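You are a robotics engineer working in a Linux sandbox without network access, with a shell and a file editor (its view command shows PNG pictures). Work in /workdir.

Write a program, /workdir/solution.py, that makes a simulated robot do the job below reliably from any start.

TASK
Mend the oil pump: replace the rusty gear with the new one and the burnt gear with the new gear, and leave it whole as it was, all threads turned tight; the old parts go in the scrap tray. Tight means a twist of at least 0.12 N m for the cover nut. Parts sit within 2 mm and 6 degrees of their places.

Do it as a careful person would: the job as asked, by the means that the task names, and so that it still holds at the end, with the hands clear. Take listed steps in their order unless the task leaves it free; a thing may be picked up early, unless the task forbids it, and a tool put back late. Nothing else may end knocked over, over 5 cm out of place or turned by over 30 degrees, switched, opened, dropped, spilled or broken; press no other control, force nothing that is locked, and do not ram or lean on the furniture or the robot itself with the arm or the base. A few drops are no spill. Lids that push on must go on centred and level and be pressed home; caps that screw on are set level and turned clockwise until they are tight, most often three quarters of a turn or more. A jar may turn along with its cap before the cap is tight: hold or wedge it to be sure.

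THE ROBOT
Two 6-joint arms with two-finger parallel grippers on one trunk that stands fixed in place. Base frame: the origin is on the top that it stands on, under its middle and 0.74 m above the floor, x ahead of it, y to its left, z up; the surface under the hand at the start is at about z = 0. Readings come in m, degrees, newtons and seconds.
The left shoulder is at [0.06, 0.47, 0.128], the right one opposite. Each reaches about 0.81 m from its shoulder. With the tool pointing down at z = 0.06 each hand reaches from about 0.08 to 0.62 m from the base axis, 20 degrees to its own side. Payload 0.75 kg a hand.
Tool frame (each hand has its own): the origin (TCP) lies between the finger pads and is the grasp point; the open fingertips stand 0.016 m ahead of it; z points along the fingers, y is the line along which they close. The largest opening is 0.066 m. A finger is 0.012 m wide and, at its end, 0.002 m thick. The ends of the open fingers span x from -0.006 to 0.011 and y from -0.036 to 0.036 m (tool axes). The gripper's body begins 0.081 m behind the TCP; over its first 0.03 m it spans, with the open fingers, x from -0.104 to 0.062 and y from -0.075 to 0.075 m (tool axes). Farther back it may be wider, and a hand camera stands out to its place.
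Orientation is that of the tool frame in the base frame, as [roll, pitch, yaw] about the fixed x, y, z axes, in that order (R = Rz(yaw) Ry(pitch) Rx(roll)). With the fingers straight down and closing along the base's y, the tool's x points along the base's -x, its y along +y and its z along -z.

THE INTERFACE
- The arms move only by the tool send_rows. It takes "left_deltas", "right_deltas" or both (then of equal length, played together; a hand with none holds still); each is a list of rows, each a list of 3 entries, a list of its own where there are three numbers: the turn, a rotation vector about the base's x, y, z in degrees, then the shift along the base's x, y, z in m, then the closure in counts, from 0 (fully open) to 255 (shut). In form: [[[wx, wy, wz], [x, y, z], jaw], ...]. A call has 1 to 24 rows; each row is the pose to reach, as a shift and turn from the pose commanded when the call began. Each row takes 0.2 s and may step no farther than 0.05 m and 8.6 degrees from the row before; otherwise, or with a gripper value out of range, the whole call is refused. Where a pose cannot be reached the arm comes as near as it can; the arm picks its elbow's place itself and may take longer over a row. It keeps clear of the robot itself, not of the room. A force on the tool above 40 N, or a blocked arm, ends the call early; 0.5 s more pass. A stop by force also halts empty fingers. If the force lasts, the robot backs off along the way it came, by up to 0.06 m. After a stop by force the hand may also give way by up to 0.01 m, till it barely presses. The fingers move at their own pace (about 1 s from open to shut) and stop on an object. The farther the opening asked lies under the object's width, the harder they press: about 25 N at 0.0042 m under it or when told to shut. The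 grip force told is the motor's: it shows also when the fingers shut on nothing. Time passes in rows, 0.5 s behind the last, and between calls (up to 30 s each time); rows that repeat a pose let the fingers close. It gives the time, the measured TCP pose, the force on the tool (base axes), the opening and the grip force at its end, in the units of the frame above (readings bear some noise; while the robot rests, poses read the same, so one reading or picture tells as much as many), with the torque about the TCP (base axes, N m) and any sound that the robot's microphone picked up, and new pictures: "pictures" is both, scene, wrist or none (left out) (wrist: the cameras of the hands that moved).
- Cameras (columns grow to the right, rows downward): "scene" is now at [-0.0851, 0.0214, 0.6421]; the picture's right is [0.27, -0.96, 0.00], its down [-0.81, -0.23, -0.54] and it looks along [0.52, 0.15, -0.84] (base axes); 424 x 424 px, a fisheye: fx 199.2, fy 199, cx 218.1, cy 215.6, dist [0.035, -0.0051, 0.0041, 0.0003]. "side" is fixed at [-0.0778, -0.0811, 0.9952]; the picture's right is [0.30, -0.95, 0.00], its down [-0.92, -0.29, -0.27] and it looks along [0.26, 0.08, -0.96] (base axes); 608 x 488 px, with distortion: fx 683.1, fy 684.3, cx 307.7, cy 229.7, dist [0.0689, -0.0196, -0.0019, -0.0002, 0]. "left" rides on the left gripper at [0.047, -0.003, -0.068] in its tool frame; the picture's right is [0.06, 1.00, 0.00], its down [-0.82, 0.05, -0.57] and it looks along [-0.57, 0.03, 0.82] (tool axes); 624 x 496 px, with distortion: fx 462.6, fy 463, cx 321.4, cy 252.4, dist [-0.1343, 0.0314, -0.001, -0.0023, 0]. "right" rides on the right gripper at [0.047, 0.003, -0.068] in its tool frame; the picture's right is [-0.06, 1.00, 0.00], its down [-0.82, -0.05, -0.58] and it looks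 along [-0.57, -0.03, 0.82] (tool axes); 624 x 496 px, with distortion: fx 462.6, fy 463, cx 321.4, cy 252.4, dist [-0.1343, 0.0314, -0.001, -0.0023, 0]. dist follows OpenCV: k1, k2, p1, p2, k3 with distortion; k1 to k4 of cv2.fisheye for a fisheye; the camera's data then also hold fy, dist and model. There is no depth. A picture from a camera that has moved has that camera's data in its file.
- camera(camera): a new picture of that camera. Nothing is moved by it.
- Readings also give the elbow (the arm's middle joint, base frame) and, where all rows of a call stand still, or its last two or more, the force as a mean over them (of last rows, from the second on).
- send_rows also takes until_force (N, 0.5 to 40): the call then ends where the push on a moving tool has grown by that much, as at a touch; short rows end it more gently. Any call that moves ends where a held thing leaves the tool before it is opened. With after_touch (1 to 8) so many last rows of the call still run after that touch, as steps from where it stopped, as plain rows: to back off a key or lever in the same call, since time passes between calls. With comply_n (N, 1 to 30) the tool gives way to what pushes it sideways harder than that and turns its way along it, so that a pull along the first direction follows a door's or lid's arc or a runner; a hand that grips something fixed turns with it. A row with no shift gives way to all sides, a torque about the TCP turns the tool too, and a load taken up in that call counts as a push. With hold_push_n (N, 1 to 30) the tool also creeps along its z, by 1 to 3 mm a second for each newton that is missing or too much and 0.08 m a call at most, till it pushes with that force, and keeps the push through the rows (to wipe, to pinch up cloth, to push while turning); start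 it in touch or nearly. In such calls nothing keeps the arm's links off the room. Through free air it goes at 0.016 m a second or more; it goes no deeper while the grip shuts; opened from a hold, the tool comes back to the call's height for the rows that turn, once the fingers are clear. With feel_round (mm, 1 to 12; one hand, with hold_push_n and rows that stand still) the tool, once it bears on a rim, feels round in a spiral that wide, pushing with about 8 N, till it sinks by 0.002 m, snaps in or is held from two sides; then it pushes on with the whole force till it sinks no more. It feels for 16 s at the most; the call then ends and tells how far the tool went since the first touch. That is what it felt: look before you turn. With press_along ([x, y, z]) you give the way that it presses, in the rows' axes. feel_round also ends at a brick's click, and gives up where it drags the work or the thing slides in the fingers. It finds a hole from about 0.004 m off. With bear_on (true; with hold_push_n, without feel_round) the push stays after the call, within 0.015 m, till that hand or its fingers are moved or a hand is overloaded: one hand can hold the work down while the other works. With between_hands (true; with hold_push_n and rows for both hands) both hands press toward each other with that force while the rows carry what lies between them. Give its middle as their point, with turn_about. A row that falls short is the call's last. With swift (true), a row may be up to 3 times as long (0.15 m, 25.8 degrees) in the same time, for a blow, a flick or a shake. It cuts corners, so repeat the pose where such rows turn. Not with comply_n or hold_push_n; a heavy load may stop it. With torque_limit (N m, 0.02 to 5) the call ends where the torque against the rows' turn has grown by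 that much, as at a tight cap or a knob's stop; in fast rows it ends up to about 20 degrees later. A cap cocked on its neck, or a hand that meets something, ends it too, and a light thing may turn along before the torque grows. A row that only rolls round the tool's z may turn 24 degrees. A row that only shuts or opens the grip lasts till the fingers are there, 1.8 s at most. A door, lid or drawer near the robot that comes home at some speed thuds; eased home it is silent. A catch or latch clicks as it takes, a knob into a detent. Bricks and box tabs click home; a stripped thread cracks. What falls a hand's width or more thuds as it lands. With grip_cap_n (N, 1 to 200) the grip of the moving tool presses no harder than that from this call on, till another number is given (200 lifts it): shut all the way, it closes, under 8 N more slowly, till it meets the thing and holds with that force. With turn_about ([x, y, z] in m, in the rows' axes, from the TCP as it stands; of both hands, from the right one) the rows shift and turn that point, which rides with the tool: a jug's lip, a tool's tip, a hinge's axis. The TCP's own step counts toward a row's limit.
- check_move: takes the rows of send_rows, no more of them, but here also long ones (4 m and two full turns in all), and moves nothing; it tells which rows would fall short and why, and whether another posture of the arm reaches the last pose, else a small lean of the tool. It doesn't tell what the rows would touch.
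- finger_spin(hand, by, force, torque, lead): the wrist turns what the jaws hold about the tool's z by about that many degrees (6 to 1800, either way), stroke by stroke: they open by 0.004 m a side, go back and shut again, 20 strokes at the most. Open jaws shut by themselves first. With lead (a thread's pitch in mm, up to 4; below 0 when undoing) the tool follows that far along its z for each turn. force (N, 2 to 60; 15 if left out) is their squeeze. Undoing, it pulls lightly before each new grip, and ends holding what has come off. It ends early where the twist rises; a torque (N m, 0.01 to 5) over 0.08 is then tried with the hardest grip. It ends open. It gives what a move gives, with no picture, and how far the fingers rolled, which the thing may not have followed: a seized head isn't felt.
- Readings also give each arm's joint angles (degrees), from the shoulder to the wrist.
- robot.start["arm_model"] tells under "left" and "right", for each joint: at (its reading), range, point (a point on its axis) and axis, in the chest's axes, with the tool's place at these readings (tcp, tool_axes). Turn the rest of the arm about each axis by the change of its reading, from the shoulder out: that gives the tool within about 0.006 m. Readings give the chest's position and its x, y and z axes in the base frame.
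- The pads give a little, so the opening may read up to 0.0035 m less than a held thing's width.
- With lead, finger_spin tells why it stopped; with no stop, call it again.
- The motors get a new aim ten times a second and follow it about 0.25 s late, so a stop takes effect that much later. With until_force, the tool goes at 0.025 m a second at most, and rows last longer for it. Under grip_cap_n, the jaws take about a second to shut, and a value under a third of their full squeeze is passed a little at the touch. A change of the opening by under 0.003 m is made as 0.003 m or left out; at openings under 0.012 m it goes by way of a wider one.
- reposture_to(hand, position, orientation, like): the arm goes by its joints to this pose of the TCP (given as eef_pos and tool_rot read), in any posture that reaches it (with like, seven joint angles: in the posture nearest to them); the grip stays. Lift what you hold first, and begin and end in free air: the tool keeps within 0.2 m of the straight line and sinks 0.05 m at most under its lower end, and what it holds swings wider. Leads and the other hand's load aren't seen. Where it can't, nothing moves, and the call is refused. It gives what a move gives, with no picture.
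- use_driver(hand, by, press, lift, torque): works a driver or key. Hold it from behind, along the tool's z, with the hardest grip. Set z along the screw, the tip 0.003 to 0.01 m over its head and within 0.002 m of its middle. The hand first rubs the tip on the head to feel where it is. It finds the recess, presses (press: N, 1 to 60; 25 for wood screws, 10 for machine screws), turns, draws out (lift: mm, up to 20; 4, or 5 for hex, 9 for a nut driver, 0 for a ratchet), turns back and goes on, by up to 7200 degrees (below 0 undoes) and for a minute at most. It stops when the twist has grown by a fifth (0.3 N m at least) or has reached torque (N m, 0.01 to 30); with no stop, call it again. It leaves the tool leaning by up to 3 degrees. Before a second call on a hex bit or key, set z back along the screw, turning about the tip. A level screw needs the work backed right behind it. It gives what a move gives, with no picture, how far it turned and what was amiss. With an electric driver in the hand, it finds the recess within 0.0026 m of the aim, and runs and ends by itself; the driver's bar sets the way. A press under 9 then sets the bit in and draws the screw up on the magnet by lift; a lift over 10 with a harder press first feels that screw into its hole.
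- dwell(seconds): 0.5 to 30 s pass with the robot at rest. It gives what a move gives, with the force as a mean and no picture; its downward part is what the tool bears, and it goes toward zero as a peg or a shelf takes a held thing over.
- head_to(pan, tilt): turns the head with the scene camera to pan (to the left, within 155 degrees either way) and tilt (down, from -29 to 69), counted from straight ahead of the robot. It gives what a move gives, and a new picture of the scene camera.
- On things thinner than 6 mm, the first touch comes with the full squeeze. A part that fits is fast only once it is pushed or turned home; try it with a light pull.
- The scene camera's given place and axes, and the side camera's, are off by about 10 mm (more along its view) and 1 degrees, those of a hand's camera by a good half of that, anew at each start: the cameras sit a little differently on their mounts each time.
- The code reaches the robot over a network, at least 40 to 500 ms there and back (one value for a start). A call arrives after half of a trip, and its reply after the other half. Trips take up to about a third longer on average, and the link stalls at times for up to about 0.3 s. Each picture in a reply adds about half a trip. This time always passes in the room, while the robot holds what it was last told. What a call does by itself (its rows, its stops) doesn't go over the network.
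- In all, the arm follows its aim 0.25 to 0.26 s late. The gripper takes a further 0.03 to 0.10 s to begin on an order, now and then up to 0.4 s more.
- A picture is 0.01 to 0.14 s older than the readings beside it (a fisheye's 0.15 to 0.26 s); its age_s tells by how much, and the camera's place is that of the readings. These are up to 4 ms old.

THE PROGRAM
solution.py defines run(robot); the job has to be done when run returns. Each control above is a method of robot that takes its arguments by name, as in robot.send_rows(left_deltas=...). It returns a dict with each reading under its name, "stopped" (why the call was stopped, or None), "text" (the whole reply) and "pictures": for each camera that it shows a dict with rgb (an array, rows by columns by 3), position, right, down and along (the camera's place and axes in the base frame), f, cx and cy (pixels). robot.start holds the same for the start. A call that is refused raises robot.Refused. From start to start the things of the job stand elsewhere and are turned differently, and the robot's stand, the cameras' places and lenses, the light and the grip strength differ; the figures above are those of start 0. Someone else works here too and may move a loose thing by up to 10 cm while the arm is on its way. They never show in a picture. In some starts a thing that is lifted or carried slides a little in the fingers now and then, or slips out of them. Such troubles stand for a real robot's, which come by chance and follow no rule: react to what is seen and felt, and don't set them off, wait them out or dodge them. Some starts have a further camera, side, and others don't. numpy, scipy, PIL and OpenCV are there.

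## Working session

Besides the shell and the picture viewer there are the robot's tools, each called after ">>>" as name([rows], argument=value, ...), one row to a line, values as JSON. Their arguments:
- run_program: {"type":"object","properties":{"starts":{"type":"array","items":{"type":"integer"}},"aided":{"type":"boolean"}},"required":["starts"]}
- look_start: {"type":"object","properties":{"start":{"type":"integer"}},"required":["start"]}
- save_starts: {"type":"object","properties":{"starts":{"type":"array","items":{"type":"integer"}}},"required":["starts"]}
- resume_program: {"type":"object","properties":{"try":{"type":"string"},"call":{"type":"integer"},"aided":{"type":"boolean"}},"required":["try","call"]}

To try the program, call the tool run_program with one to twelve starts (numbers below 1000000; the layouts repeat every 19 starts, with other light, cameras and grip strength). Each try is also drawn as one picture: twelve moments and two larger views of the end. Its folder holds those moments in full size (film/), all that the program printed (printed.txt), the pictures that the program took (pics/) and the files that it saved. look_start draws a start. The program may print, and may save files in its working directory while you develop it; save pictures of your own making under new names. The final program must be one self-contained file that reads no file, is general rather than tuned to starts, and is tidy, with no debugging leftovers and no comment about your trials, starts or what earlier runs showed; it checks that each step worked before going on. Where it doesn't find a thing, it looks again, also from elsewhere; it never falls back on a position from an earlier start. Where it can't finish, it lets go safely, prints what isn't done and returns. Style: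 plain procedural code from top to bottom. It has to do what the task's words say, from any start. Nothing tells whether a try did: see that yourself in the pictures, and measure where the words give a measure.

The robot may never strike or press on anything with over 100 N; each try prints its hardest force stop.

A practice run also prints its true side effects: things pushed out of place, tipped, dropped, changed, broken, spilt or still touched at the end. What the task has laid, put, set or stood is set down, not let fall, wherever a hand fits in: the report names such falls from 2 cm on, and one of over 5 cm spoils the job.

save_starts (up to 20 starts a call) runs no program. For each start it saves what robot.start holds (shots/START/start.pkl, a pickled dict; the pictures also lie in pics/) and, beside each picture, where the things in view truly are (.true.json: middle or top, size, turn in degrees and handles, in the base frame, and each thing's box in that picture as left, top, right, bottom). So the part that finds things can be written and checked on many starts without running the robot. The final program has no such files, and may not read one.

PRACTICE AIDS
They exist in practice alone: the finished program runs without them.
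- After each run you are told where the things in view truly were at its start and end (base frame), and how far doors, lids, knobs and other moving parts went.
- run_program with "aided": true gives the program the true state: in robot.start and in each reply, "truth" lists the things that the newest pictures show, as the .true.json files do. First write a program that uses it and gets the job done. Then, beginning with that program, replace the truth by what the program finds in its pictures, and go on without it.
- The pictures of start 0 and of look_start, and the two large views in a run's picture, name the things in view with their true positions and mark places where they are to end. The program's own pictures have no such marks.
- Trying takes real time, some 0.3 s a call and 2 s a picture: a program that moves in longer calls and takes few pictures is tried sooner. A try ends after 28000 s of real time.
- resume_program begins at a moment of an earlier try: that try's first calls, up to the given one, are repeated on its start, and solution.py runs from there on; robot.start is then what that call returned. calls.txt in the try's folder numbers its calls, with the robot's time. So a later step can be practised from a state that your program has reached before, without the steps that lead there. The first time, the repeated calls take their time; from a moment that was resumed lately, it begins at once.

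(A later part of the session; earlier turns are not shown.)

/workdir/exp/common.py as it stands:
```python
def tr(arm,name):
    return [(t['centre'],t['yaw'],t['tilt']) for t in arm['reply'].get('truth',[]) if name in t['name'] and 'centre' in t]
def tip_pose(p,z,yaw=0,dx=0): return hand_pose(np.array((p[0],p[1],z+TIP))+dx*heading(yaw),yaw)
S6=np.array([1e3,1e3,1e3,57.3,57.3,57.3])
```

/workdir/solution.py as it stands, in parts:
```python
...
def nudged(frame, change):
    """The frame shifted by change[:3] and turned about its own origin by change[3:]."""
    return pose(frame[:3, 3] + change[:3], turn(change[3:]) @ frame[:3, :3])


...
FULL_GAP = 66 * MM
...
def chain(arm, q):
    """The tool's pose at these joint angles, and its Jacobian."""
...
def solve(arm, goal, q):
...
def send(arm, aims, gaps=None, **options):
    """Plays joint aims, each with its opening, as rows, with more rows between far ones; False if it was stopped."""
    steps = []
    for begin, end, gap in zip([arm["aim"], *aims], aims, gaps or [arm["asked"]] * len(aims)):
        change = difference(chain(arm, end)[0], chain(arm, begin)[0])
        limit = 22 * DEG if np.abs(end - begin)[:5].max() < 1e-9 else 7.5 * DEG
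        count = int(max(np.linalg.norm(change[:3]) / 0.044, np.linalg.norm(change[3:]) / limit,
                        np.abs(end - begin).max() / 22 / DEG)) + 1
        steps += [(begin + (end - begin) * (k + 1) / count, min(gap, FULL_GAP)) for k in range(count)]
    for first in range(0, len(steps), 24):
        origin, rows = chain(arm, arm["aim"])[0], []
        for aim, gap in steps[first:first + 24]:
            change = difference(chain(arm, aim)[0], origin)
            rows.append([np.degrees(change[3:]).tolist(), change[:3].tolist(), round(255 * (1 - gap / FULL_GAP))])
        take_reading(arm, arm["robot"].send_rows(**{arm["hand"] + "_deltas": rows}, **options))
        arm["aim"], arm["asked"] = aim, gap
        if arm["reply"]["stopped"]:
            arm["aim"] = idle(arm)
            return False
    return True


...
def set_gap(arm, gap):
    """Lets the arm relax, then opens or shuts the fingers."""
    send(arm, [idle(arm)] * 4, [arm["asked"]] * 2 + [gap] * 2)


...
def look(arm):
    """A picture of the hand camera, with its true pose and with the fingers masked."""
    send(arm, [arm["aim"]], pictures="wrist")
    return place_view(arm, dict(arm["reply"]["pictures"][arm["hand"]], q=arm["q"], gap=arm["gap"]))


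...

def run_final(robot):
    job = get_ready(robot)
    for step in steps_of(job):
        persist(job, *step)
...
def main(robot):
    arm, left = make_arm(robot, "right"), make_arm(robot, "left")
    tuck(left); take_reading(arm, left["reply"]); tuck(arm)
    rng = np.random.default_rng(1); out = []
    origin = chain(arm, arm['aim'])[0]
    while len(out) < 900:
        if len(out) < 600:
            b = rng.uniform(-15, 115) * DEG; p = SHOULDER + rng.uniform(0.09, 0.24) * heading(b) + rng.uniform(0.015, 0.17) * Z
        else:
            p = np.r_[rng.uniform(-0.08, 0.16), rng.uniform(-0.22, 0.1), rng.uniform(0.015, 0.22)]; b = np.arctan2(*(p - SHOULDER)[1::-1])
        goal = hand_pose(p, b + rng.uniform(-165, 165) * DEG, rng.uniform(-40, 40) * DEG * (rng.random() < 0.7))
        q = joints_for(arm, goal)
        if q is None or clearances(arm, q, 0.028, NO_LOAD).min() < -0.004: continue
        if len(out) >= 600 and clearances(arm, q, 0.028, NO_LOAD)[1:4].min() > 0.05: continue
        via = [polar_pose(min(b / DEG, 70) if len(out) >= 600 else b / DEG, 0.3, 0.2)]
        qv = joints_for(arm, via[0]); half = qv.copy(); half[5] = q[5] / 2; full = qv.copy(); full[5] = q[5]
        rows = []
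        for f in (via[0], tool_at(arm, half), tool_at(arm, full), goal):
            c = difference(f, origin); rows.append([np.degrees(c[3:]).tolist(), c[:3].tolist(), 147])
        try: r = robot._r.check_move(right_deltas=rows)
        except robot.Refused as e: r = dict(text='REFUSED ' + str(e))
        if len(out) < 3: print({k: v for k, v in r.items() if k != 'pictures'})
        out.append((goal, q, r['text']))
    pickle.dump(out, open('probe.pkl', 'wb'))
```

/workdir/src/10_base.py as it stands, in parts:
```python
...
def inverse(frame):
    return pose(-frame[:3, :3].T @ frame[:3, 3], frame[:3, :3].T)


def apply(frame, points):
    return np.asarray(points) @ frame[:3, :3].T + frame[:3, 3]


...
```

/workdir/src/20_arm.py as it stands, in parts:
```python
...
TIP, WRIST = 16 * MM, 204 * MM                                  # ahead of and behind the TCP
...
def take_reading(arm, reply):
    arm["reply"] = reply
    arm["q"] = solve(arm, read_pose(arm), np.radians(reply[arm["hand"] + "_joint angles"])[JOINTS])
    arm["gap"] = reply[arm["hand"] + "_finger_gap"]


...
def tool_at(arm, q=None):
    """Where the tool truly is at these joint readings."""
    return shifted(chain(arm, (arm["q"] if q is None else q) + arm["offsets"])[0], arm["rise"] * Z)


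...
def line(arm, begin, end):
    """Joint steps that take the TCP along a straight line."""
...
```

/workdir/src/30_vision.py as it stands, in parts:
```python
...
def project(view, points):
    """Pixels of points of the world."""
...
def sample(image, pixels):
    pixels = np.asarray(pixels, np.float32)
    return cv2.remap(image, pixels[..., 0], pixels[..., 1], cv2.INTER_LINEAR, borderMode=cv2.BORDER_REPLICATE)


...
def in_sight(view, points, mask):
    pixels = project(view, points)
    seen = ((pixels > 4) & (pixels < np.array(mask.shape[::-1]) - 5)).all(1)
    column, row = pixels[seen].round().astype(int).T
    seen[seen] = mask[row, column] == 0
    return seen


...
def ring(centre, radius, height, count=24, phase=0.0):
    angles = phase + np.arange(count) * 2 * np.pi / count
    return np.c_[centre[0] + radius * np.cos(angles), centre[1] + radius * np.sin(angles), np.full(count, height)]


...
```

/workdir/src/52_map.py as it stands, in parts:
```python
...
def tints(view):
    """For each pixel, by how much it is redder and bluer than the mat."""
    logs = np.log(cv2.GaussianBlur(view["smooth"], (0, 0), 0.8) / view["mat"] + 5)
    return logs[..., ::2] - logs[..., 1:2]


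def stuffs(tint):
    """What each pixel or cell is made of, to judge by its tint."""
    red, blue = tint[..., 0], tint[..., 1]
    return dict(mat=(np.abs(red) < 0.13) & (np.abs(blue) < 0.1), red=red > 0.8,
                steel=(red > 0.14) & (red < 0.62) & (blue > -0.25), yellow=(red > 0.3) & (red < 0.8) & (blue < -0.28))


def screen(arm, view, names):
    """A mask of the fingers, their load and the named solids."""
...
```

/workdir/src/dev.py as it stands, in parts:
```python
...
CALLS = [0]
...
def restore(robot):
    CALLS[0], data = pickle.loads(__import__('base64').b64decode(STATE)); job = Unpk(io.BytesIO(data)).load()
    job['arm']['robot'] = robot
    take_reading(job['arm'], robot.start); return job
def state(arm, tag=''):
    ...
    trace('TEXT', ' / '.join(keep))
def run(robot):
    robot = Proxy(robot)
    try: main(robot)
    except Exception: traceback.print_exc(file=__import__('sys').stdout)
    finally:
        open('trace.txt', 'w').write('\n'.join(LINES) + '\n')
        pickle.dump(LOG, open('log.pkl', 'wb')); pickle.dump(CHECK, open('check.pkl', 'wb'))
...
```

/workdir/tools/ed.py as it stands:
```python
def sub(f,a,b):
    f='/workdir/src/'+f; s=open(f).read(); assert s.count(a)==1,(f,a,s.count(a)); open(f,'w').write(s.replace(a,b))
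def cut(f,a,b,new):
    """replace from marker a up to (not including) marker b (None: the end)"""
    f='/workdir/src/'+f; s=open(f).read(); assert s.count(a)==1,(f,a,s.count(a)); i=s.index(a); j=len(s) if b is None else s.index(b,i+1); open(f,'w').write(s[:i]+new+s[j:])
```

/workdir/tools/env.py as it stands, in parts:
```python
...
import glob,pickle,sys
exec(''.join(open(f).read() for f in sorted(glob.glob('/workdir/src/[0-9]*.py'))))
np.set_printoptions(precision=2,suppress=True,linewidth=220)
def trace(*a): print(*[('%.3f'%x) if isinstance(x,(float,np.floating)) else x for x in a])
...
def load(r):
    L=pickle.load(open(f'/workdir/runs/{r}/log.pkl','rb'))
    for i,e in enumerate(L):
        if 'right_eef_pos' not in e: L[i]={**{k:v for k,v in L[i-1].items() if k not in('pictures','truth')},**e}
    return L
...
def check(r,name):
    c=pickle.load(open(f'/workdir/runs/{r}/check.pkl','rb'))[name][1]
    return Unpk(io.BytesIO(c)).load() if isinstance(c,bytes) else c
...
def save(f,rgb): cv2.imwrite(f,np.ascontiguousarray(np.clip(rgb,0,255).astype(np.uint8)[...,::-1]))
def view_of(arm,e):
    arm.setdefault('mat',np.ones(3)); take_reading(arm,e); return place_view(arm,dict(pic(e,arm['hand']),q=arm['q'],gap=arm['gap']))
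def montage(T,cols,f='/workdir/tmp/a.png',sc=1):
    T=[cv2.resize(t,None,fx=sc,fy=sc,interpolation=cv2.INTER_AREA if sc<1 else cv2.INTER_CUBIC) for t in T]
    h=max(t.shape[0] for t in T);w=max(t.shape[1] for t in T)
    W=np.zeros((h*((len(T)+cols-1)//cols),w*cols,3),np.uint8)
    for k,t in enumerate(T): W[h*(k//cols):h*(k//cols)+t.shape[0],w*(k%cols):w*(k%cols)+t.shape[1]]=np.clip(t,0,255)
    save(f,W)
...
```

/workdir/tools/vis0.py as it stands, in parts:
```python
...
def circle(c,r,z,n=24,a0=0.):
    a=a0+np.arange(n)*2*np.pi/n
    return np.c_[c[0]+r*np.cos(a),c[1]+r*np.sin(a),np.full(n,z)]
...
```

View /workdir/tmp/a.png

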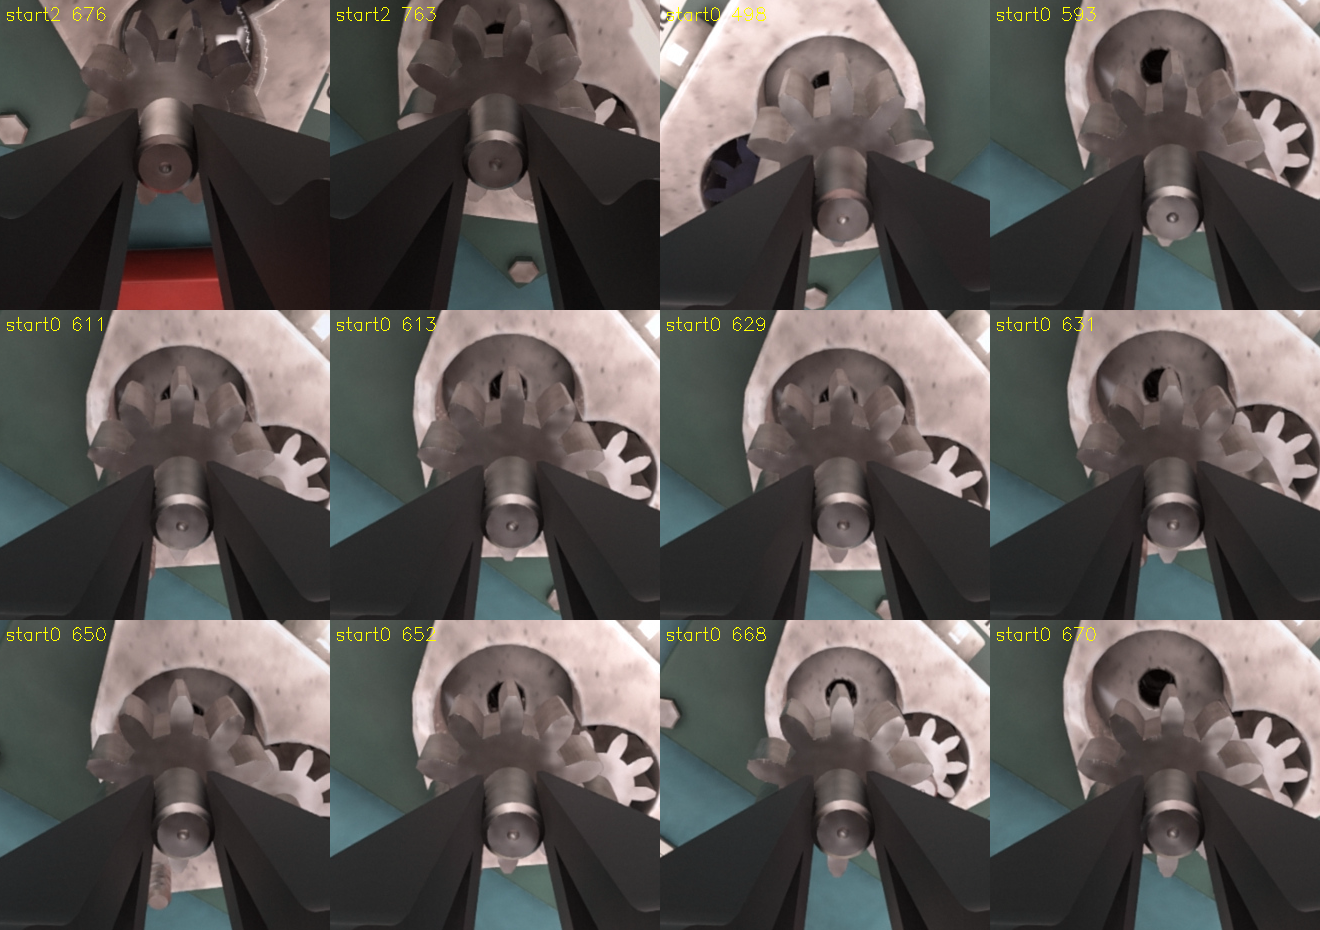

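```bash
cd /workdir && cat > tmp/d.py <<'E'
exec(open('/workdir/tools/env.py').read())
import re
for r in ['019_start2','020_start0','020_start6','020_start8','020_start12']:
    L=load(r); job=check(r,'s5'); arm=job['arm']; txt=open(f'runs/{r}/trace.txt').read()
    for m in list(re.finditer(r'\|(\d+)\] inserted new gear (\d) (\S+)',txt))[:6]:
        end=int(m[1]); print(r,m[0])
        ids=[int(x) for x in re.findall(r'\|(\d+)\] lower',txt) if end-12<int(x)<=end]
        for i in [ids[0]-1]+ids:
            e=L[i]; take_reading(arm,e); t=inverse(job['pump'])@tool_at(arm)
            T=[(apply(inverse(job['pump'])@job['fix'],x['centre'])*1e3,x['tilt'],x['yaw']) for x in e.get('truth',[]) if x['name']=='new gear' and 'centre' in x]
            tip=apply(t,TIP*Z)*1e3; c=min(T,key=lambda x:np.linalg.norm(x[0]-tip))
            print('   ',i,'tip',tip.round(1),'gear',c[0].round(),c[1:],'F',e['right_ft_force'],'gap %.1f'%(arm['gap']*1e3))
E
python3 tmp/d.py | cut -c1-120 | awk '/inserted/{print; n=0; next} {n++; if(n==1||n>=3) print}' | head -120
```

```text
019_start2 |697] inserted new gear 1 0.378
    688 tip [-0.8 19.2 72.8] gear [ 0. 18. 61.] (0, 54.0) F [-1.9, -1.5, 0.5] gap 10.9
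    690 tip [-1.2 20.6 68.8] gear [ 0. 19. 57.] (0, 54.0) F [-0.6, -2.5, -0.5] gap 10.9
    691 tip [-1.  20.7 66.5] gear [ 0. 19. 54.] (0, 54.0) F [0.4, 0.3, 1.4] gap 10.9
    692 tip [-1.3 20.6 65.2] gear [ 0. 19. 53.] (0, 54.0) F [-2.2, -3.7, 3.7] gap 10.9
    693 tip [-0.9 20.8 61. ] gear [ 0. 19. 49.] (1, 54.0) F [-0.3, 0.1, 1.4] gap 10.9
    694 tip [-0.8 20.7 57.5] gear [ 0. 19. 45.] (1, 54.0) F [-0.1, 1.4, 0.3] gap 10.9
    695 tip [-0.8 20.6 54.7] gear [ 0. 19. 43.] (1, 54.0) F [0.1, 0.8, 1.2] gap 10.9
    696 tip [-0.6 20.6 54.3] gear [ 0. 19. 42.] (1, 54.0) F [-0.8, -0.2, 10.3] gap 10.9
019_start2 |791] inserted new gear 2 0.468
    782 tip [  1.6 -14.4  72.1] gear [  0. -17.  61.] (1, -144.0) F [-0.1, -0.1, 1.7] gap 10.9
    784 tip [  2.  -15.3  67.7] gear [  1. -18.  56.] (0, -144.0) F [0.4, 0.1, 0.2] gap 10.9
    785 tip [  1.5 -14.7  65.1] gear [  0. -17.  54.] (0, -144.0) F [0.5, -0.1, 3.1] gap 10.9
    786 tip [  1.9 -15.   61.2] gear [  0. -18.  50.] (1, -143.0) F [0.8, 0.5, -0.1] gap 10.9
    787 tip [  2.1 -15.2  58.4] gear [  1. -18.  47.] (1, -143.0) F [0.7, 0.3, 0.8] gap 10.9
    788 tip [  1.7 -15.   55.6] gear [  0. -18.  44.] (1, -143.0) F [-0.8, 0.3, 0.5] gap 10.9
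    789 tip [  1.5 -15.2  53.4] gear [  0. -18.  42.] (1, -143.0) F [0.1, -1.4, 6.3] gap 10.9
    790 tip [  1.5 -15.2  53.4] gear [  0. -18.  42.] (1, -143.0) F [-0.8, -3.3, 11.2] gap 10.9
020_start0 |529] inserted new gear 1 0.656
    520 tip [ 1.  16.9 72.4] gear [ 0. 18. 61.] (0, -54.0) F [-1.3, -2.5, -0.6] gap 11.1
    522 tip [ 0.6 18.1 70.2] gear [ 0. 19. 58.] (0, -54.0) F [0.8, 0.2, 1.5] gap 11.1
    523 tip [ 0.3 18.3 67.4] gear [ 0. 19. 56.] (0, -54.0) F [-0.3, 1.4, 0.8] gap 11.1
    524 tip [ 0.7 17.8 64.1] gear [ 0. 19. 53.] (0, -54.0) F [0.3, 1.6, 1.3] gap 11.1
    525 tip [ 0.7 18.  61.8] gear [ 0. 19. 50.] (0, -54.0) F [-0.1, -0.3, 0.9] gap 11.1
    526 tip [ 0.5 18.  58.2] gear [ 0. 19. 47.] (0, -54.0) F [-0.3, -0.5, 1.9] gap 11.1
    527 tip [ 0.6 18.2 54.8] gear [ 0. 19. 43.] (1, -54.0) F [-0.8, 0.5, 1.6] gap 11.1
    528 tip [ 0.7 18.3 53.9] gear [ 0. 19. 42.] (1, -54.0) F [-0.1, -0.6, 7.7] gap 11.1
020_start0 |607] inserted new gear 2 9.507
    603 tip [  1.3 -16.9  67.5] gear [  0. -19.  57.] (0, 144.0) F [-4.4, -7.5, -3.2] gap 11.1
    605 tip [  1.8 -15.7  63.5] gear [  1. -18.  53.] (0, 144.0) F [-0.4, 1.1, 2.5] gap 11.1
    606 tip [  2.1 -15.2  63.1] gear [  1. -17.  53.] (1, 145.0) F [1.5, 0.6, 7.3] gap 11.1
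020_start0 |627] inserted new gear 2 18.367
    624 tip [  1.8 -15.2  71.7] gear [  2. -16.  61.] (4, 150.0) F [-2.6, -4.0, 2.3] gap 11.1
    626 tip [  1.3 -15.   71. ] gear [  1. -16.  61.] (5, 150.0) F [-0.2, 1.9, 10.9] gap 11.1
020_start0 |648] inserted new gear 2 19.177
    645 tip [  1.6 -18.2  72. ] gear [  2. -19.  62.] (5, 142.0) F [-1.0, -2.3, 3.6] gap 11.1
    647 tip [  1.6 -17.7  71.8] gear [  2. -19.  62.] (5, 142.0) F [-2.1, -3.6, 7.1] gap 11.1
020_start0 |664] inserted new gear 2 17.590
    661 tip [  1.1 -17.2  70.8] gear [  1. -18.  61.] (5, 146.0) F [-2.2, -4.8, 2.7] gap 11.1
    663 tip [  1.4 -15.8  70.3] gear [  2. -16.  60.] (8, 145.0) F [-0.3, 2.2, 12.4] gap 11.1
020_start0 |689] inserted new gear 2 18.388
    686 tip [  1.5 -17.   71.8] gear [  2. -17.  62.] (8, 145.0) F [-2.4, -4.7, -2.0] gap 11.1
    688 tip [  1.6 -16.1  70.4] gear [  2. -16.  60.] (8, 145.0) F [-2.0, -2.6, 6.7] gap 11.1
020_start6 |429] inserted new gear 1 -0.333
    421 tip [-1.1 19.  67.2] gear [-0. 17. 56.] (0, -126.0) F [-0.5, -5.0, -2.2] gap 11.2
    423 tip [-1.  20.3 62.2] gear [-0. 18. 51.] (0, -126.0) F [-0.3, 2.1, 0.9] gap 11.2
    424 tip [-1.2 19.8 56.3] gear [-0. 18. 45.] (0, -126.0) F [-0.7, -1.2, 0.5] gap 11.2
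    425 tip [-0.8 20.  55.4] gear [-0. 19. 44.] (0, -126.0) F [0.2, 3.3, 0.3] gap 11.2
    426 tip [-1.1 19.8 53.4] gear [-0. 18. 42.] (0, -126.0) F [-0.5, -1.0, 6.9] gap 11.2
    427 tip [-1.  20.2 53.3] gear [-0. 19. 42.] (0, -126.0) F [-0.8, -3.7, 13.6] gap 11.2
    428 tip [-1.1 20.4 52.9] gear [-0. 19. 42.] (0, -126.0) F [-2.1, -5.4, 17.2] gap 11.2
020_start6 |512] inserted new gear 2 0.257
    504 tip [  1.4 -16.1  69.6] gear [ -0. -17.  59.] (0, 180.0) F [-0.6, -1.4, 0.0] gap 10.9
    506 tip [  0.8 -16.   64.3] gear [ -0. -18.  54.] (0, 180.0) F [0.4, 0.9, 0.0] gap 10.9
    507 tip [  1.3 -15.9  62.6] gear [ -0. -18.  52.] (1, -180.0) F [0.8, 2.5, 0.4] gap 10.9
    508 tip [  1.1 -16.1  57.1] gear [ -0. -18.  46.] (1, 180.0) F [-0.3, -2.1, -0.9] gap 10.9
    509 tip [  1.1 -15.9  55.7] gear [ -0. -18.  45.] (1, 180.0) F [-0.4, 2.5, -0.2] gap 10.9
    510 tip [  1.2 -15.9  53.1] gear [ -0. -18.  42.] (1, 180.0) F [0.0, -1.4, 5.8] gap 10.9
    511 tip [  1.1 -15.8  53.1] gear [ -0. -18.  42.] (1, 180.0) F [-2.3, -6.6, 9.2] gap 10.9
020_start8 |452] inserted new gear 1 0.234
    443 tip [-0.8 20.4 70.5] gear [ 0. 18. 59.] (1, -161.0) F [-0.7, -1.6, 0.3] gap 10.9
    445 tip [-0.9 21.5 66. ] gear [ 0. 19. 55.] (0, -162.0) F [-0.4, -1.0, 1.4] gap 10.9
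    446 tip [-1.3 21.3 63.9] gear [ 0. 19. 53.] (0, -162.0) F [-1.1, -2.0, 3.4] gap 10.9
    447 tip [-1.1 21.3 59.7] gear [ 0. 19. 49.] (0, -162.0) F [-0.1, 1.4, -0.6] gap 10.9
    448 tip [-1.5 20.6 57.3] gear [ 0. 18. 46.] (0, -162.0) F [0.5, 1.5, 0.6] gap 10.9
    449 tip [-1.4 20.4 53.4] gear [ 0. 18. 42.] (0, -162.0) F [-1.4, -2.5, -0.7] gap 10.9
    450 tip [-1.  21.1 53.2] gear [ 0. 19. 42.] (0, -162.0) F [0.6, 0.1, 11.5] gap 10.9
    451 tip [-1.  21.1 53.2] gear [ 0. 19. 42.] (0, -162.0) F [-1.0, -1.8, 15.0] gap 10.9
020_start12 |579] inserted new gear 1 11.700
    573 tip [-1.9 21.9 72.8] gear [ 0. 19. 61.] (1, 163.0) F [-0.5, -2.0, 1.9] gap 11.0
    575 tip [-2.4 21.8 68.5] gear [ 0. 19. 57.] (1, 162.0) F [1.3, 1.4, 0.2] gap 11.0
    576 tip [-2.4 21.5 66.5] gear [ 0. 19. 55.] (1, 162.0) F [0.8, 0.1, 1.6] gap 11.0
    577 tip [-2.2 21.6 64.6] gear [ 0. 19. 53.] (1, 163.0) F [-0.6, -1.8, 4.2] gap 11.0
    578 tip [-2.  21.8 64.2] gear [ 0. 19. 53.] (1, 163.0) F [-1.0, -0.4, 9.9] gap 11.0
020_start12 |602] inserted new gear 1 10.975
    596 tip [-3.3 20.1 74.3] gear [-1. 18. 63.] (2, 166.0) F [-0.8, 0.5, -0.1] gap 11.0
    598 tip [-3.4 19.8 69.1] gear [-1. 17. 57.] (1, 166.0) F [-2.6, -5.6, -2.5] gap 11.0
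    599 tip [-2.8 20.7 68. ] gear [ 0. 19. 56.] (1, 166.0) F [0.5, 1.3, 0.6] gap 11.0
    600 tip [-2.7 21.  65.1] gear [ 0. 19. 53.] (1, 166.0) F [0.5, 0.1, 0.6] gap 11.0
    601 tip [-2.8 21.  64.5] gear [ 0. 19. 53.] (1, 166.0) F [-0.6, -3.4, 3.7] gap 11.0
020_start12 |625] inserted new gear 1 10.815
    619 tip [-0.3 22.  73.7] gear [ 2. 20. 62.] (1, 158.0) F [-2.0, -5.1, 1.8] gap 11.0
    621 tip [-1.2 21.2 70.4] gear [ 1. 19. 59.] (1, 158.0) F [0.1, 0.1, 2.2] gap 11.0
    622 tip [-1.7 21.8 67.3] gear [ 0. 19. 55.] (0, 158.0) F [-0.4, 0.2, 1.3] gap 11.0
    623 tip [-1.4 21.8 64.7] gear [ 0. 19. 53.] (0, 158.0) F [0.4, 0.5, 3.1] gap 11.0
    624 tip [-1.  22.  64.2] gear [ 1. 19. 53.] (1, 158.0) F [0.4, 0.1, 11.6] gap 11.0
020_start12 |649] inserted new gear 1 0.419
    640 tip [-2.3 21.1 72.8] gear [ 0. 19. 61.] (1, 163.0) F [-0.6, -1.7, 0.2] gap 11.0
    642 tip [-2.3 20.7 69.2] gear [ 0. 18. 57.] (0, 162.0) F [-1.2, -3.1, -0.8] gap 11.0
    643 tip [-1.9 21.6 67.5] gear [ 0. 19. 56.] (0, 162.0) F [-0.9, -0.1, 0.7] gap 11.0
    644 tip [-2.1 21.7 65. ] gear [ 0. 19. 53.] (1, 162.0) F [-1.3, 0.5, 1.7] gap 11.0
    645 tip [-2.1 20.7 59.3] gear [ 0. 18. 47.] (0, 162.0) F [-1.7, -4.3, -1.9] gap 11.0
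    646 tip [-2.  21.7 57.7] gear [ 0. 19. 46.] (0, 162.0) F [1.0, -0.6, -0.2] gap 11.0
    647 tip [-1.7 21.5 55. ] gear [ 0. 19. 43.] (0, 162.0) F [0.3, 1.5, 0.5] gap 11.0
    648 tip [-1.9 21.6 53.8] gear [ 0. 19. 42.] (0, 162.0) F [-0.7, -0.8, 6.6] gap 11.0
020_start12 |738] inserted new gear 2 12.986
    733 tip [  1.7 -17.3  70.7] gear [  0. -19.  59.] (0, -73.0) F [-1.8, -5.8, -2.7] gap 11.0
    735 tip [  1.8 -15.4  67.6] gear [  0. -17.  56.] (0, -72.0) F [0.2, 1.0, -0.1] gap 11.0
    736 tip [  1.8 -15.6  64.5] gear [  0. -17.  53.] (0, -73.0) F [0.5, 0.6, 3.2] gap 11.0
    737 tip [  2.3 -15.7  64.1] gear [  1. -17.  53.] (1, -73.0) F [-0.9, -0.7, 4.5] gap 11.0
020_start12 |760] inserted new gear 2 0.714
    752 tip [  1.5 -15.5  68. ] gear [  0. -18.  57.] (1, -69.0) F [-2.7, -5.7, -2.6] gap 11.0
    754 tip [  2.  -14.8  64. ] gear [  0. -17.  53.] (1, -70.0) F [-0.1, 0.8, 3.7] gap 11.0
    755 tip [  2.1 -14.7  61.7] gear [  0. -17.  51.] (2, -71.0) F [-0.1, 1.0, 1.3] gap 10.8
    756 tip [  2.  -14.8  59.6] gear [  0. -17.  48.] (2, -71.0) F [-0.3, -0.3, 1.3] gap 10.8
    757 tip [  1.9 -15.   55. ] gear [  0. -17.  44.] (2, -71.0) F [-0.9, -1.7, 2.2] gap 10.8
    758 tip [  2.  -14.9  53.7] gear [  0. -17.  43.] (2, -71.0) F [0.0, -0.3, 10.0] gap 10.8
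    759 tip [  2.  -14.9  53.7] gear [  0. -17.  43.] (2, -71.0) F [-2.0, -4.4, 13.1] gap 10.8
```

```bash
cd /workdir && cat > tools/build.py <<'E'
# build.py exp/x.py [run checkpoint [call]]   -> solution.py (dev build)
import sys,glob,pickle,base64
s=''.join(open(f).read() for f in sorted(glob.glob('/workdir/src/[0-9]*.py')))
s=s.replace('\ndef run(robot):','\ndef run_final(robot):')
s+=open('/workdir/src/dev.py').read()+open('/workdir/exp/common.py').read()+open(sys.argv[1]).read()
if len(sys.argv)>2:
    c=pickle.load(open(f'/workdir/runs/{sys.argv[2]}/check.pkl','rb'))[sys.argv[3]]; call=c[0]
    if len(sys.argv)>4:
        argv=sys.argv; src=s; exec(open('/workdir/tools/env.py').read()); s=src
        call=int(argv[4]); arm=check(argv[2],argv[3])['arm']; aim=arm['aim']
        for e in load(argv[2]):
            if c[0]<e['call']<=call and e['tag']=='send_rows':
                r=e['args']['right_deltas'][-1]; take_reading(arm,e)
                aim=arm['q'] if e['stopped'] else solve(arm,nudged(chain(arm,aim)[0],np.r_[r[1],np.radians(r[0])]),arm['q']); asked=FULL_GAP*(1-r[2]/255)
        s+='\nAIM=%r\n'%((call,aim.tolist(),asked),)
    s+='\nSTATE=%r\n'%base64.b64encode(pickle.dumps(c)); print('resume call',call)
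open('/workdir/solution.py','w').write(s); compile(s,'solution.py','exec')
E
python3 - <<'E'
exec(open('/workdir/tools/ed.py').read())
sub('dev.py',"    take_reading(job['arm'], robot.start); return job","""    if 'AIM' in globals(): CALLS[0], job['arm']['aim'], job['arm']['asked'] = AIM[0], np.array(AIM[1]), AIM[2]
    take_reading(job['arm'], robot.start); return job""")
E
cat > exp/t1.py <<'E'
def main(robot):
    job = restore(robot); arm = job['arm']
    def show(tag):
        e = arm['reply']; tip = apply(inverse(job['pump']) @ tool_at(arm), TIP * Z) * 1e3
        T = [(apply(inverse(job['pump']) @ job['fix'], x['centre']) * 1e3, x['tilt'], x['yaw']) for x in e.get('truth', []) if x['name'] == 'new gear' and 'centre' in x]
        print(tag, tip, min(T, key=lambda x: np.linalg.norm(x[0] - tip)), e['right_ft_force'], arm['gap'], e['stopped'])
    look(arm); show('start')
    set_gap(arm, 0.017); look(arm); show('open')
    look(arm); show('later')
E
python3 tools/build.py exp/t1.py 020_start12 s6 579
```

```text
resume call 579
```

>>> resume_program(try="020_start12", call=579, aided=true)

```text
start 12: the program ran to its end; ended at 856 s after 4 calls; force stops 0; side effects: none; picture: runs/022_start12/film.png
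truly, at the start (base frame, m): new gear middle [0.226, -0.318, 0.023], turned 83.0 degrees; new gear middle [0.104, -0.035, 0.026], turned -123.0 degrees; pump cover middle [0.236, -0.02, 0.061], turned -90.0 degrees; cover nut middle [0.2, 0.027, 0.063], turned -90.0 degrees; cover nut middle [0.2, -0.067, 0.063], turned -90.0 degrees; cover nut middle [0.272, -0.02, 0.063], turned -90.0 degrees; scrap tray top [0.142, 0.17, 0.004], turned -73.0 degrees; gear rack middle [0.295, -0.262, 0.01], turned -106.0 degrees; leaflet middle [0.472, 0.101, 0.133], turned -82.0 degrees; scrap tray middle [0.142, 0.17, 0.014], turned -73.0 degrees; spanner middle [0.5, -0.42, 0.004], turned -30.0 degrees
truly, at the end (base frame, m): new gear middle [0.23, -0.002, 0.042], turned 163.0 degrees; new gear middle [0.104, -0.035, 0.026], turned -123.0 degrees; pump cover middle [0.085, -0.19, 0.013], turned -100.0 degrees; cover nut middle [0.224, -0.145, 0.007], turned 10.0 degrees; cover nut middle [0.119, -0.095, 0.007], turned -109.0 degrees; cover nut middle [0.175, -0.146, 0.007], turned -130.0 degrees; rusty gear middle [0.135, 0.211, 0.027], turned -126.0 degrees; burnt gear middle [0.23, -0.038, 0.042], turned -71.0 degrees; scrap tray top [0.142, 0.17, 0.004], turned -73.0 degrees; scrap tray middle [0.142, 0.17, 0.014], turned -73.0 degrees; leaflet middle [0.472, 0.101, 0.133], turned -82.0 degrees; gear rack middle [0.295, -0.262, 0.01], turned -106.0 degrees
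start [-1.86 21.9  65.33] (array([ 0., 19., 54.]), 1, 163.0) [0.0, 0.2, -1.3] 0.011 None
open [-2.58 22.09 65.93] (array([ 0., 18., 42.]), 0, 163.0) [0.4, 1.3, -2.5] 0.017 None
later [-2.58 22.3  66.43] (array([ 0., 18., 42.]), 0, 163.0) [-0.3, -2.2, -2.9] 0.017 None
```

```bash
cd /workdir && python3 tools/build.py exp/t1.py 020_start0 s8 607
```

```text
resume call 607
```

>>> resume_program(try="020_start0", call=607, aided=true)

```text
start 0: the program ran to its end; ended at 854 s after 4 calls; force stops 0; side effects: none; picture: runs/023_start0/film.png
truly, at the start (base frame, m): new gear middle [0.151, -0.031, 0.026], turned 170.0 degrees; new gear middle [0.433, -0.229, 0.02], turned 92.0 degrees; pump cover middle [0.286, -0.02, 0.061], turned -90.0 degrees; cover nut middle [0.25, 0.027, 0.063], turned -90.0 degrees; cover nut middle [0.25, -0.067, 0.063], turned -90.0 degrees; cover nut middle [0.322, -0.02, 0.063], turned -90.0 degrees; scrap tray top [0.248, 0.192, 0.004], turned -53.0 degrees; leaflet middle [0.513, 0.06, 0.133], turned -95.0 degrees; gear rack middle [0.344, -0.24, 0.01], turned -90.0 degrees; scrap tray middle [0.248, 0.192, 0.014], turned -53.0 degrees; spanner middle [0.55, -0.42, 0.004], turned -30.0 degrees
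truly, at the end (base frame, m): new gear middle [0.28, -0.038, 0.042], turned 143.0 degrees; new gear middle [0.28, -0.002, 0.042], turned -54.0 degrees; pump cover middle [0.122, -0.181, 0.013], turned -101.0 degrees; cover nut middle [0.269, -0.147, 0.007], turned -130.0 degrees; cover nut middle [0.17, -0.092, 0.007], turned -111.0 degrees; cover nut middle [0.217, -0.148, 0.007], turned 9.0 degrees; rusty gear middle [0.233, 0.226, 0.027], turned -151.0 degrees; burnt gear middle [0.272, 0.171, 0.027], turned -72.0 degrees; scrap tray top [0.248, 0.192, 0.004], turned -53.0 degrees; gear rack middle [0.344, -0.24, 0.01], turned -90.0 degrees; scrap tray middle [0.248, 0.192, 0.014], turned -53.0 degrees; leaflet middle [0.513, 0.06, 0.133], turned -95.0 degrees
start [  1.45 -16.56  62.46] (array([  0., -18.,  52.]), 1, 145.0) [-1.5, -3.1, -3.2] 0.0111 None
open [  0.77 -17.2   63.07] (array([  0., -18.,  42.]), 0, 143.0) [-1.7, -3.0, -2.4] 0.017 None
later [  0.8  -17.09  63.27] (array([  0., -18.,  42.]), 0, 143.0) [-1.2, -2.5, -1.9] 0.017 None
```

```bash
cd /workdir
grep -h "pull" runs/019_start2/trace.txt runs/020_start{0,6,8,12}/trace.txt | awk -F'[][| ]+' '{ if ($2==p+1) printf " -> %s", $5; else printf "\n%s", $5; p=$2}' | awk 'NF>1 || $1>0.6' | tr '\n' ';'; echo
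cat > tmp/d.py <<'E'
exec(open('/workdir/tools/env.py').read())
T=[]
for r in ['019_start2','020_start0','020_start6','020_start8','020_start12']:
    L=load(r); job=check(r,'s5'); arm=job['arm']; acc={}
    for i,e in enumerate(L):
        if 'right' not in e['pictures'] or i<100: continue
        v=view_of(arm,e); t=tints(v)
        for x in e.get('truth',[]):
            if 'gear' in x['name'] and 'rack' not in x['name'] and x['tilt']<3:
                c=apply(job['fix'],x['centre']); where='pump' if np.linalg.norm(c[:2]-job['pump'][:2,3])<.03 else 'tray' if np.linalg.norm(c[:2]-job['tray'][:2,3])<.09 else 'mat'
                if where=='pump' and not 'cover' in str([y['name'] for y in e['truth'] if 'centre' in y and y['name']=='pump cover' and y['centre'][2]<.03])and i<300: continue
                pts=ring(c,.0105,c[2]+.006,24); ok=in_sight(v,pts,v['hidden'])
                if ok.sum()>10:
                    px=project(v,pts[ok])[None]; acc.setdefault((x['name'],where),[]).append(np.r_[np.median(sample(t,px)[0],0),np.median(sample(v['layers']['grey'],px))/np.median(v['layers']['grey'][stuffs(t)['mat']]) ])
    for k,a in sorted(acc.items()): a=np.array(a); print(r,k,len(a),'med',np.median(a,0),'min',np.percentile(a,10,0),'max',np.percentile(a,90,0))
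    import re
    for m in re.findall(r'\|(\d+)\] filled',open(f'runs/{r}/trace.txt').read()):
        i=int(m); T.append(view_of(arm,L[i])['rgb'])
montage(T,4,sc=.5)
E
python3 tmp/d.py
```

```text
6.101;5.548;3.150;1.480;1.554;2.175;3.888 -> 5.684;3.882 -> 7.370;1.300 -> 6.584;4.425 -> 4.626;4.103 -> 4.408;2.395 -> 4.726;6.677 -> 8.360;1.127 -> 3.145;1.341 -> 2.887;1.338 -> 2.569;4.070 -> 8.474;0.766;1.180 -> 2.947;1.402 -> 3.249;4.561 -> 9.434;1.109 -> 2.755;0.615;4.038 -> 6.818;4.254 -> 8.044;1.616 -> 3.063;1.314 -> 3.655;2.065 -> 5.798;4.501 -> 7.092;3.684 -> 7.579;2.294 -> 6.586;4.181 -> 7.381;4.869 -> 9.377;2.769 -> 4.565;
019_start2 ('burnt gear', 'pump') 1 med [0.37 0.16 0.39] min [0.37 0.16 0.39] max [0.37 0.16 0.39]
019_start2 ('new gear', 'mat') 6 med [ 0.37 -0.07  1.43] min [ 0.36 -0.07  1.35] max [ 0.38 -0.06  1.46]
019_start2 ('new gear', 'pump') 24 med [ 0.37 -0.09  1.46] min [ 0.36 -0.11  0.87] max [ 0.41 -0.08  1.8 ]
019_start2 ('rusty gear', 'pump') 1 med [ 0.73 -0.3   0.54] min [ 0.73 -0.3   0.54] max [ 0.73 -0.3   0.54]
020_start0 ('burnt gear', 'pump') 5 med [0.37 0.13 0.54] min [0.35 0.1  0.5 ] max [0.39 0.14 0.59]
020_start0 ('new gear', 'mat') 7 med [ 0.34 -0.06  1.67] min [ 0.31 -0.07  1.13] max [ 0.36 -0.05  1.8 ]
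020_start0 ('new gear', 'pump') 24 med [ 0.35 -0.05  1.57] min [ 0.34 -0.06  1.19] max [ 0.36 -0.05  1.69]
020_start0 ('rusty gear', 'pump') 1 med [ 0.72 -0.28  0.55] min [ 0.72 -0.28  0.55] max [ 0.72 -0.28  0.55]
020_start6 ('burnt gear', 'pump') 2 med [0.32 0.15 0.39] min [0.32 0.14 0.34] max [0.33 0.15 0.45]
020_start6 ('new gear', 'mat') 8 med [ 0.36 -0.08  1.53] min [ 0.34 -0.08  0.86] max [ 0.39 -0.06  1.82]
020_start6 ('new gear', 'pump') 20 med [ 0.37 -0.09  1.1 ] min [ 0.35 -0.11  0.81] max [ 0.4  -0.08  1.84]
020_start6 ('rusty gear', 'pump') 1 med [ 0.7  -0.27  0.52] min [ 0.7  -0.27  0.52] max [ 0.7  -0.27  0.52]
020_start8 ('burnt gear', 'pump') 2 med [0.36 0.14 0.51] min [0.35 0.13 0.51] max [0.37 0.14 0.51]
020_start8 ('new gear', 'mat') 11 med [ 0.34 -0.06  1.67] min [ 0.33 -0.07  0.89] max [ 0.37 -0.05  1.78]
020_start8 ('new gear', 'pump') 1 med [ 0.4  -0.07  0.64] min [ 0.4  -0.07  0.64] max [ 0.4  -0.07  0.64]
020_start8 ('rusty gear', 'pump') 1 med [ 0.7  -0.27  0.54] min [ 0.7  -0.27  0.54] max [ 0.7  -0.27  0.54]
020_start12 ('burnt gear', 'pump') 10 med [0.36 0.14 0.52] min [0.33 0.11 0.42] max [0.37 0.15 0.57]
020_start12 ('new gear', 'mat') 12 med [ 0.34 -0.06  1.5 ] min [ 0.33 -0.06  0.73] max [ 0.37 -0.06  1.74]
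020_start12 ('new gear', 'pump') 28 med [ 0.37 -0.08  1.  ] min [ 0.35 -0.09  0.66] max [ 0.38 -0.06  1.77]
020_start12 ('rusty gear', 'pump') 1 med [ 0.71 -0.28  0.51] min [ 0.71 -0.28  0.51] max [ 0.71 -0.28  0.51]
```

View /workdir/tmp/a.png

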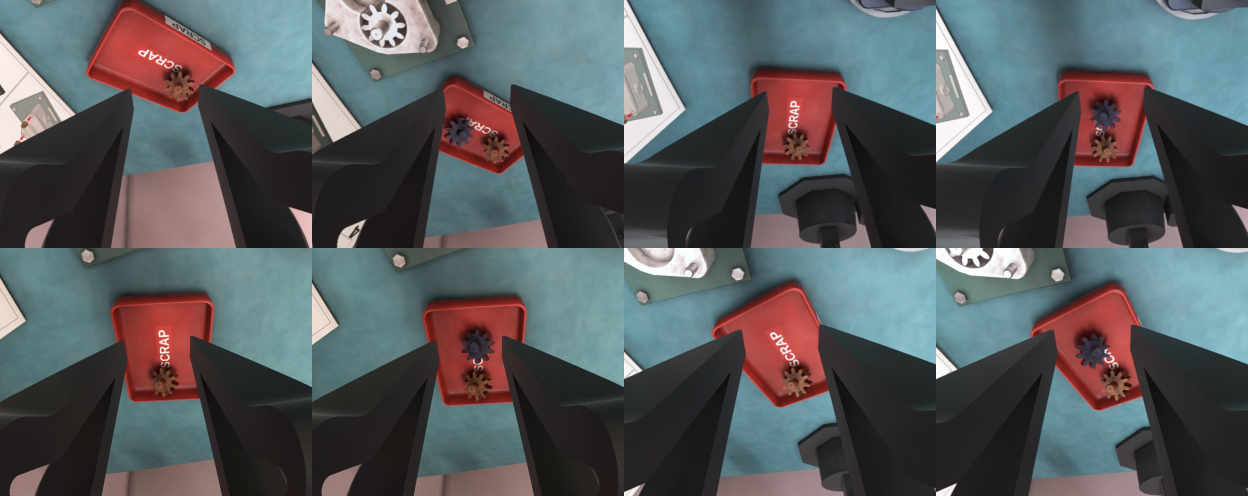

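```bash
cd /workdir && cat > tmp/d.py <<'E'
exec(open('/workdir/tools/env.py').read())
import re
canvas=np.full((700,1100,3),255,np.uint8)
def put(t,col):
    for a,b in t[::max(1,len(t)//400)]: cv2.circle(canvas,(int(200+a*480),int(200-b*480)),1,col,-1)
for r in ['019_start2','020_start0','020_start6','020_start8','020_start12']:
    L=load(r); job=check(r,'s5'); arm=job['arm']; txt=open(f'runs/{r}/trace.txt').read(); acc={}
    ids=[int(m) for m in re.findall(r'\|(\d+)\] (?:filled|standing|inside)',txt)]+list(range(7,30))
    for i in ids:
        e=L[i]
        if 'right' not in e['pictures']: continue
        v=view_of(arm,e); t=tints(v)
        for x in e.get('truth',[]):
            if 'centre' not in x: continue
            c=apply(job['fix'],x['centre']); n=x['name']
            if n.endswith('gear'): pts=np.vstack([ring(c,rr,c[2]+.002*(x['tilt']>5)+.006*(x['tilt']<5),16) for rr in (.004,.008,.011)]) 
            elif n=='cover nut': pts=np.vstack([ring(c,.0058,c[2]+.0065,16),ring(c,.005,c[2],16)])
            elif n=='gear rack': pts=ring(c,.02,.02,16)
            elif n=='scrap tray': pts=ring(c,.045,.006,8)
            else: continue
            if n.endswith('gear') and np.linalg.norm(c[:2]-job['pump'][:2,3])<.03 and i<200: continue
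            ok=in_sight(v,pts,v['hidden'])
            if ok.any(): acc.setdefault(n,[]).append(sample(t,project(v,pts[ok])[None])[0])
        pts=apply(job['pump'],[[.06,y,.0096] for y in np.arange(-.05,.05,.01)]); ok=in_sight(v,pts,screen(arm,v,['pump']))
        if ok.any(): acc.setdefault('plate',[]).append(sample(t,project(v,pts[ok])[None])[0])
    for n,col in {'scrap tray':(255,0,0),'gear rack':(0,160,0),'cover nut':(220,200,0),'rusty gear':(140,70,20),'burnt gear':(0,0,255),'new gear':(120,120,120),'plate':(0,200,200)}.items():
        if n in acc: a=np.vstack(acc[n]); put(a,col); print(r,n,len(a),np.percentile(a,[15,50,85],0).T.round(2).tolist())
for a in np.arange(-.4,1.9,.2): cv2.putText(canvas,'%.1f'%a,(int(190+a*480),690),0,.45,(0,0,0)); cv2.line(canvas,(int(200+a*480),0),(int(200+a*480),675),(225,225,225))
for b in np.arange(-1,.4,.2): cv2.putText(canvas,'%.1f'%b,(0,int(200-b*480)),0,.45,(0,0,0)); cv2.line(canvas,(35,int(200-b*480)),(1100,int(200-b*480)),(225,225,225))
save('tmp/a.png',canvas)
E
python3 tmp/d.py | sort -k2,3 | cut -c1-110
```

```text
019_start2 burnt gear 48 [[0.35, 0.37, 0.4], [0.11, 0.15, 0.19]]
020_start0 burnt gear 96 [[0.33, 0.35, 0.39], [0.12, 0.15, 0.19]]
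020_start12 burnt gear 96 [[0.32, 0.34, 0.37], [0.11, 0.16, 0.19]]
020_start6 burnt gear 96 [[0.32, 0.33, 0.37], [0.11, 0.16, 0.2]]
020_start8 burnt gear 96 [[0.33, 0.35, 0.4], [0.13, 0.16, 0.19]]
019_start2 cover nut 634 [[0.53, 0.59, 0.64], [-0.84, -0.77, -0.64]]
020_start0 cover nut 484 [[0.4, 0.56, 0.61], [-0.81, -0.73, -0.46]]
020_start12 cover nut 746 [[0.42, 0.55, 0.6], [-0.81, -0.73, -0.56]]
020_start6 cover nut 781 [[0.35, 0.52, 0.62], [-0.81, -0.66, -0.33]]
020_start8 cover nut 406 [[0.47, 0.56, 0.62], [-0.82, -0.71, -0.48]]
019_start2 gear rack 145 [[0.5, 0.51, 0.53], [-0.35, -0.34, -0.33]]
020_start0 gear rack 127 [[0.49, 0.5, 0.52], [-0.34, -0.33, -0.32]]
020_start12 gear rack 191 [[0.49, 0.5, 0.51], [-0.34, -0.33, -0.31]]
020_start6 gear rack 72 [[0.49, 0.51, 0.53], [-0.34, -0.32, -0.31]]
020_start8 gear rack 90 [[0.49, 0.5, 0.52], [-0.35, -0.33, -0.32]]
019_start2 new gear 643 [[0.36, 0.37, 0.4], [-0.09, -0.08, -0.07]]
020_start0 new gear 691 [[0.29, 0.35, 0.38], [-0.09, -0.07, -0.05]]
020_start12 new gear 768 [[0.32, 0.35, 0.38], [-0.09, -0.07, -0.06]]
020_start6 new gear 857 [[0.33, 0.36, 0.38], [-0.09, -0.08, -0.07]]
020_start8 new gear 400 [[0.26, 0.34, 0.36], [-0.08, -0.05, -0.01]]
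020_start8 plate 28 [[0.07, 0.11, 0.14], [-0.13, -0.12, -0.1]]
020_start0 plate 29 [[0.07, 0.09, 0.13], [-0.13, -0.12, -0.12]]
020_start12 plate 34 [[0.05, 0.09, 0.13], [-0.14, -0.12, -0.11]]
019_start2 plate 38 [[0.06, 0.11, 0.14], [-0.14, -0.13, -0.12]]
020_start6 plate 44 [[0.07, 0.11, 0.15], [-0.14, -0.12, -0.09]]
019_start2 rusty gear 48 [[0.7, 0.75, 0.78], [-0.38, -0.33, -0.27]]
020_start0 rusty gear 144 [[0.68, 0.74, 0.8], [-0.36, -0.3, -0.26]]
020_start12 rusty gear 144 [[0.66, 0.72, 0.82], [-0.4, -0.3, -0.26]]
020_start6 rusty gear 144 [[0.7, 0.73, 0.81], [-0.35, -0.3, -0.26]]
020_start8 rusty gear 144 [[0.71, 0.76, 0.84], [-0.42, -0.34, -0.28]]
019_start2 scrap tray 16 [[1.17, 1.23, 1.29], [-0.14, -0.11, -0.1]]
020_start0 scrap tray 25 [[0.99, 1.17, 1.24], [-0.14, -0.11, -0.09]]
020_start12 scrap tray 26 [[1.09, 1.14, 1.23], [-0.13, -0.11, -0.1]]
020_start6 scrap tray 21 [[0.71, 1.16, 1.24], [-0.14, -0.11, -0.07]]
020_start8 scrap tray 33 [[1.15, 1.19, 1.28], [-0.15, -0.12, -0.1]]
```

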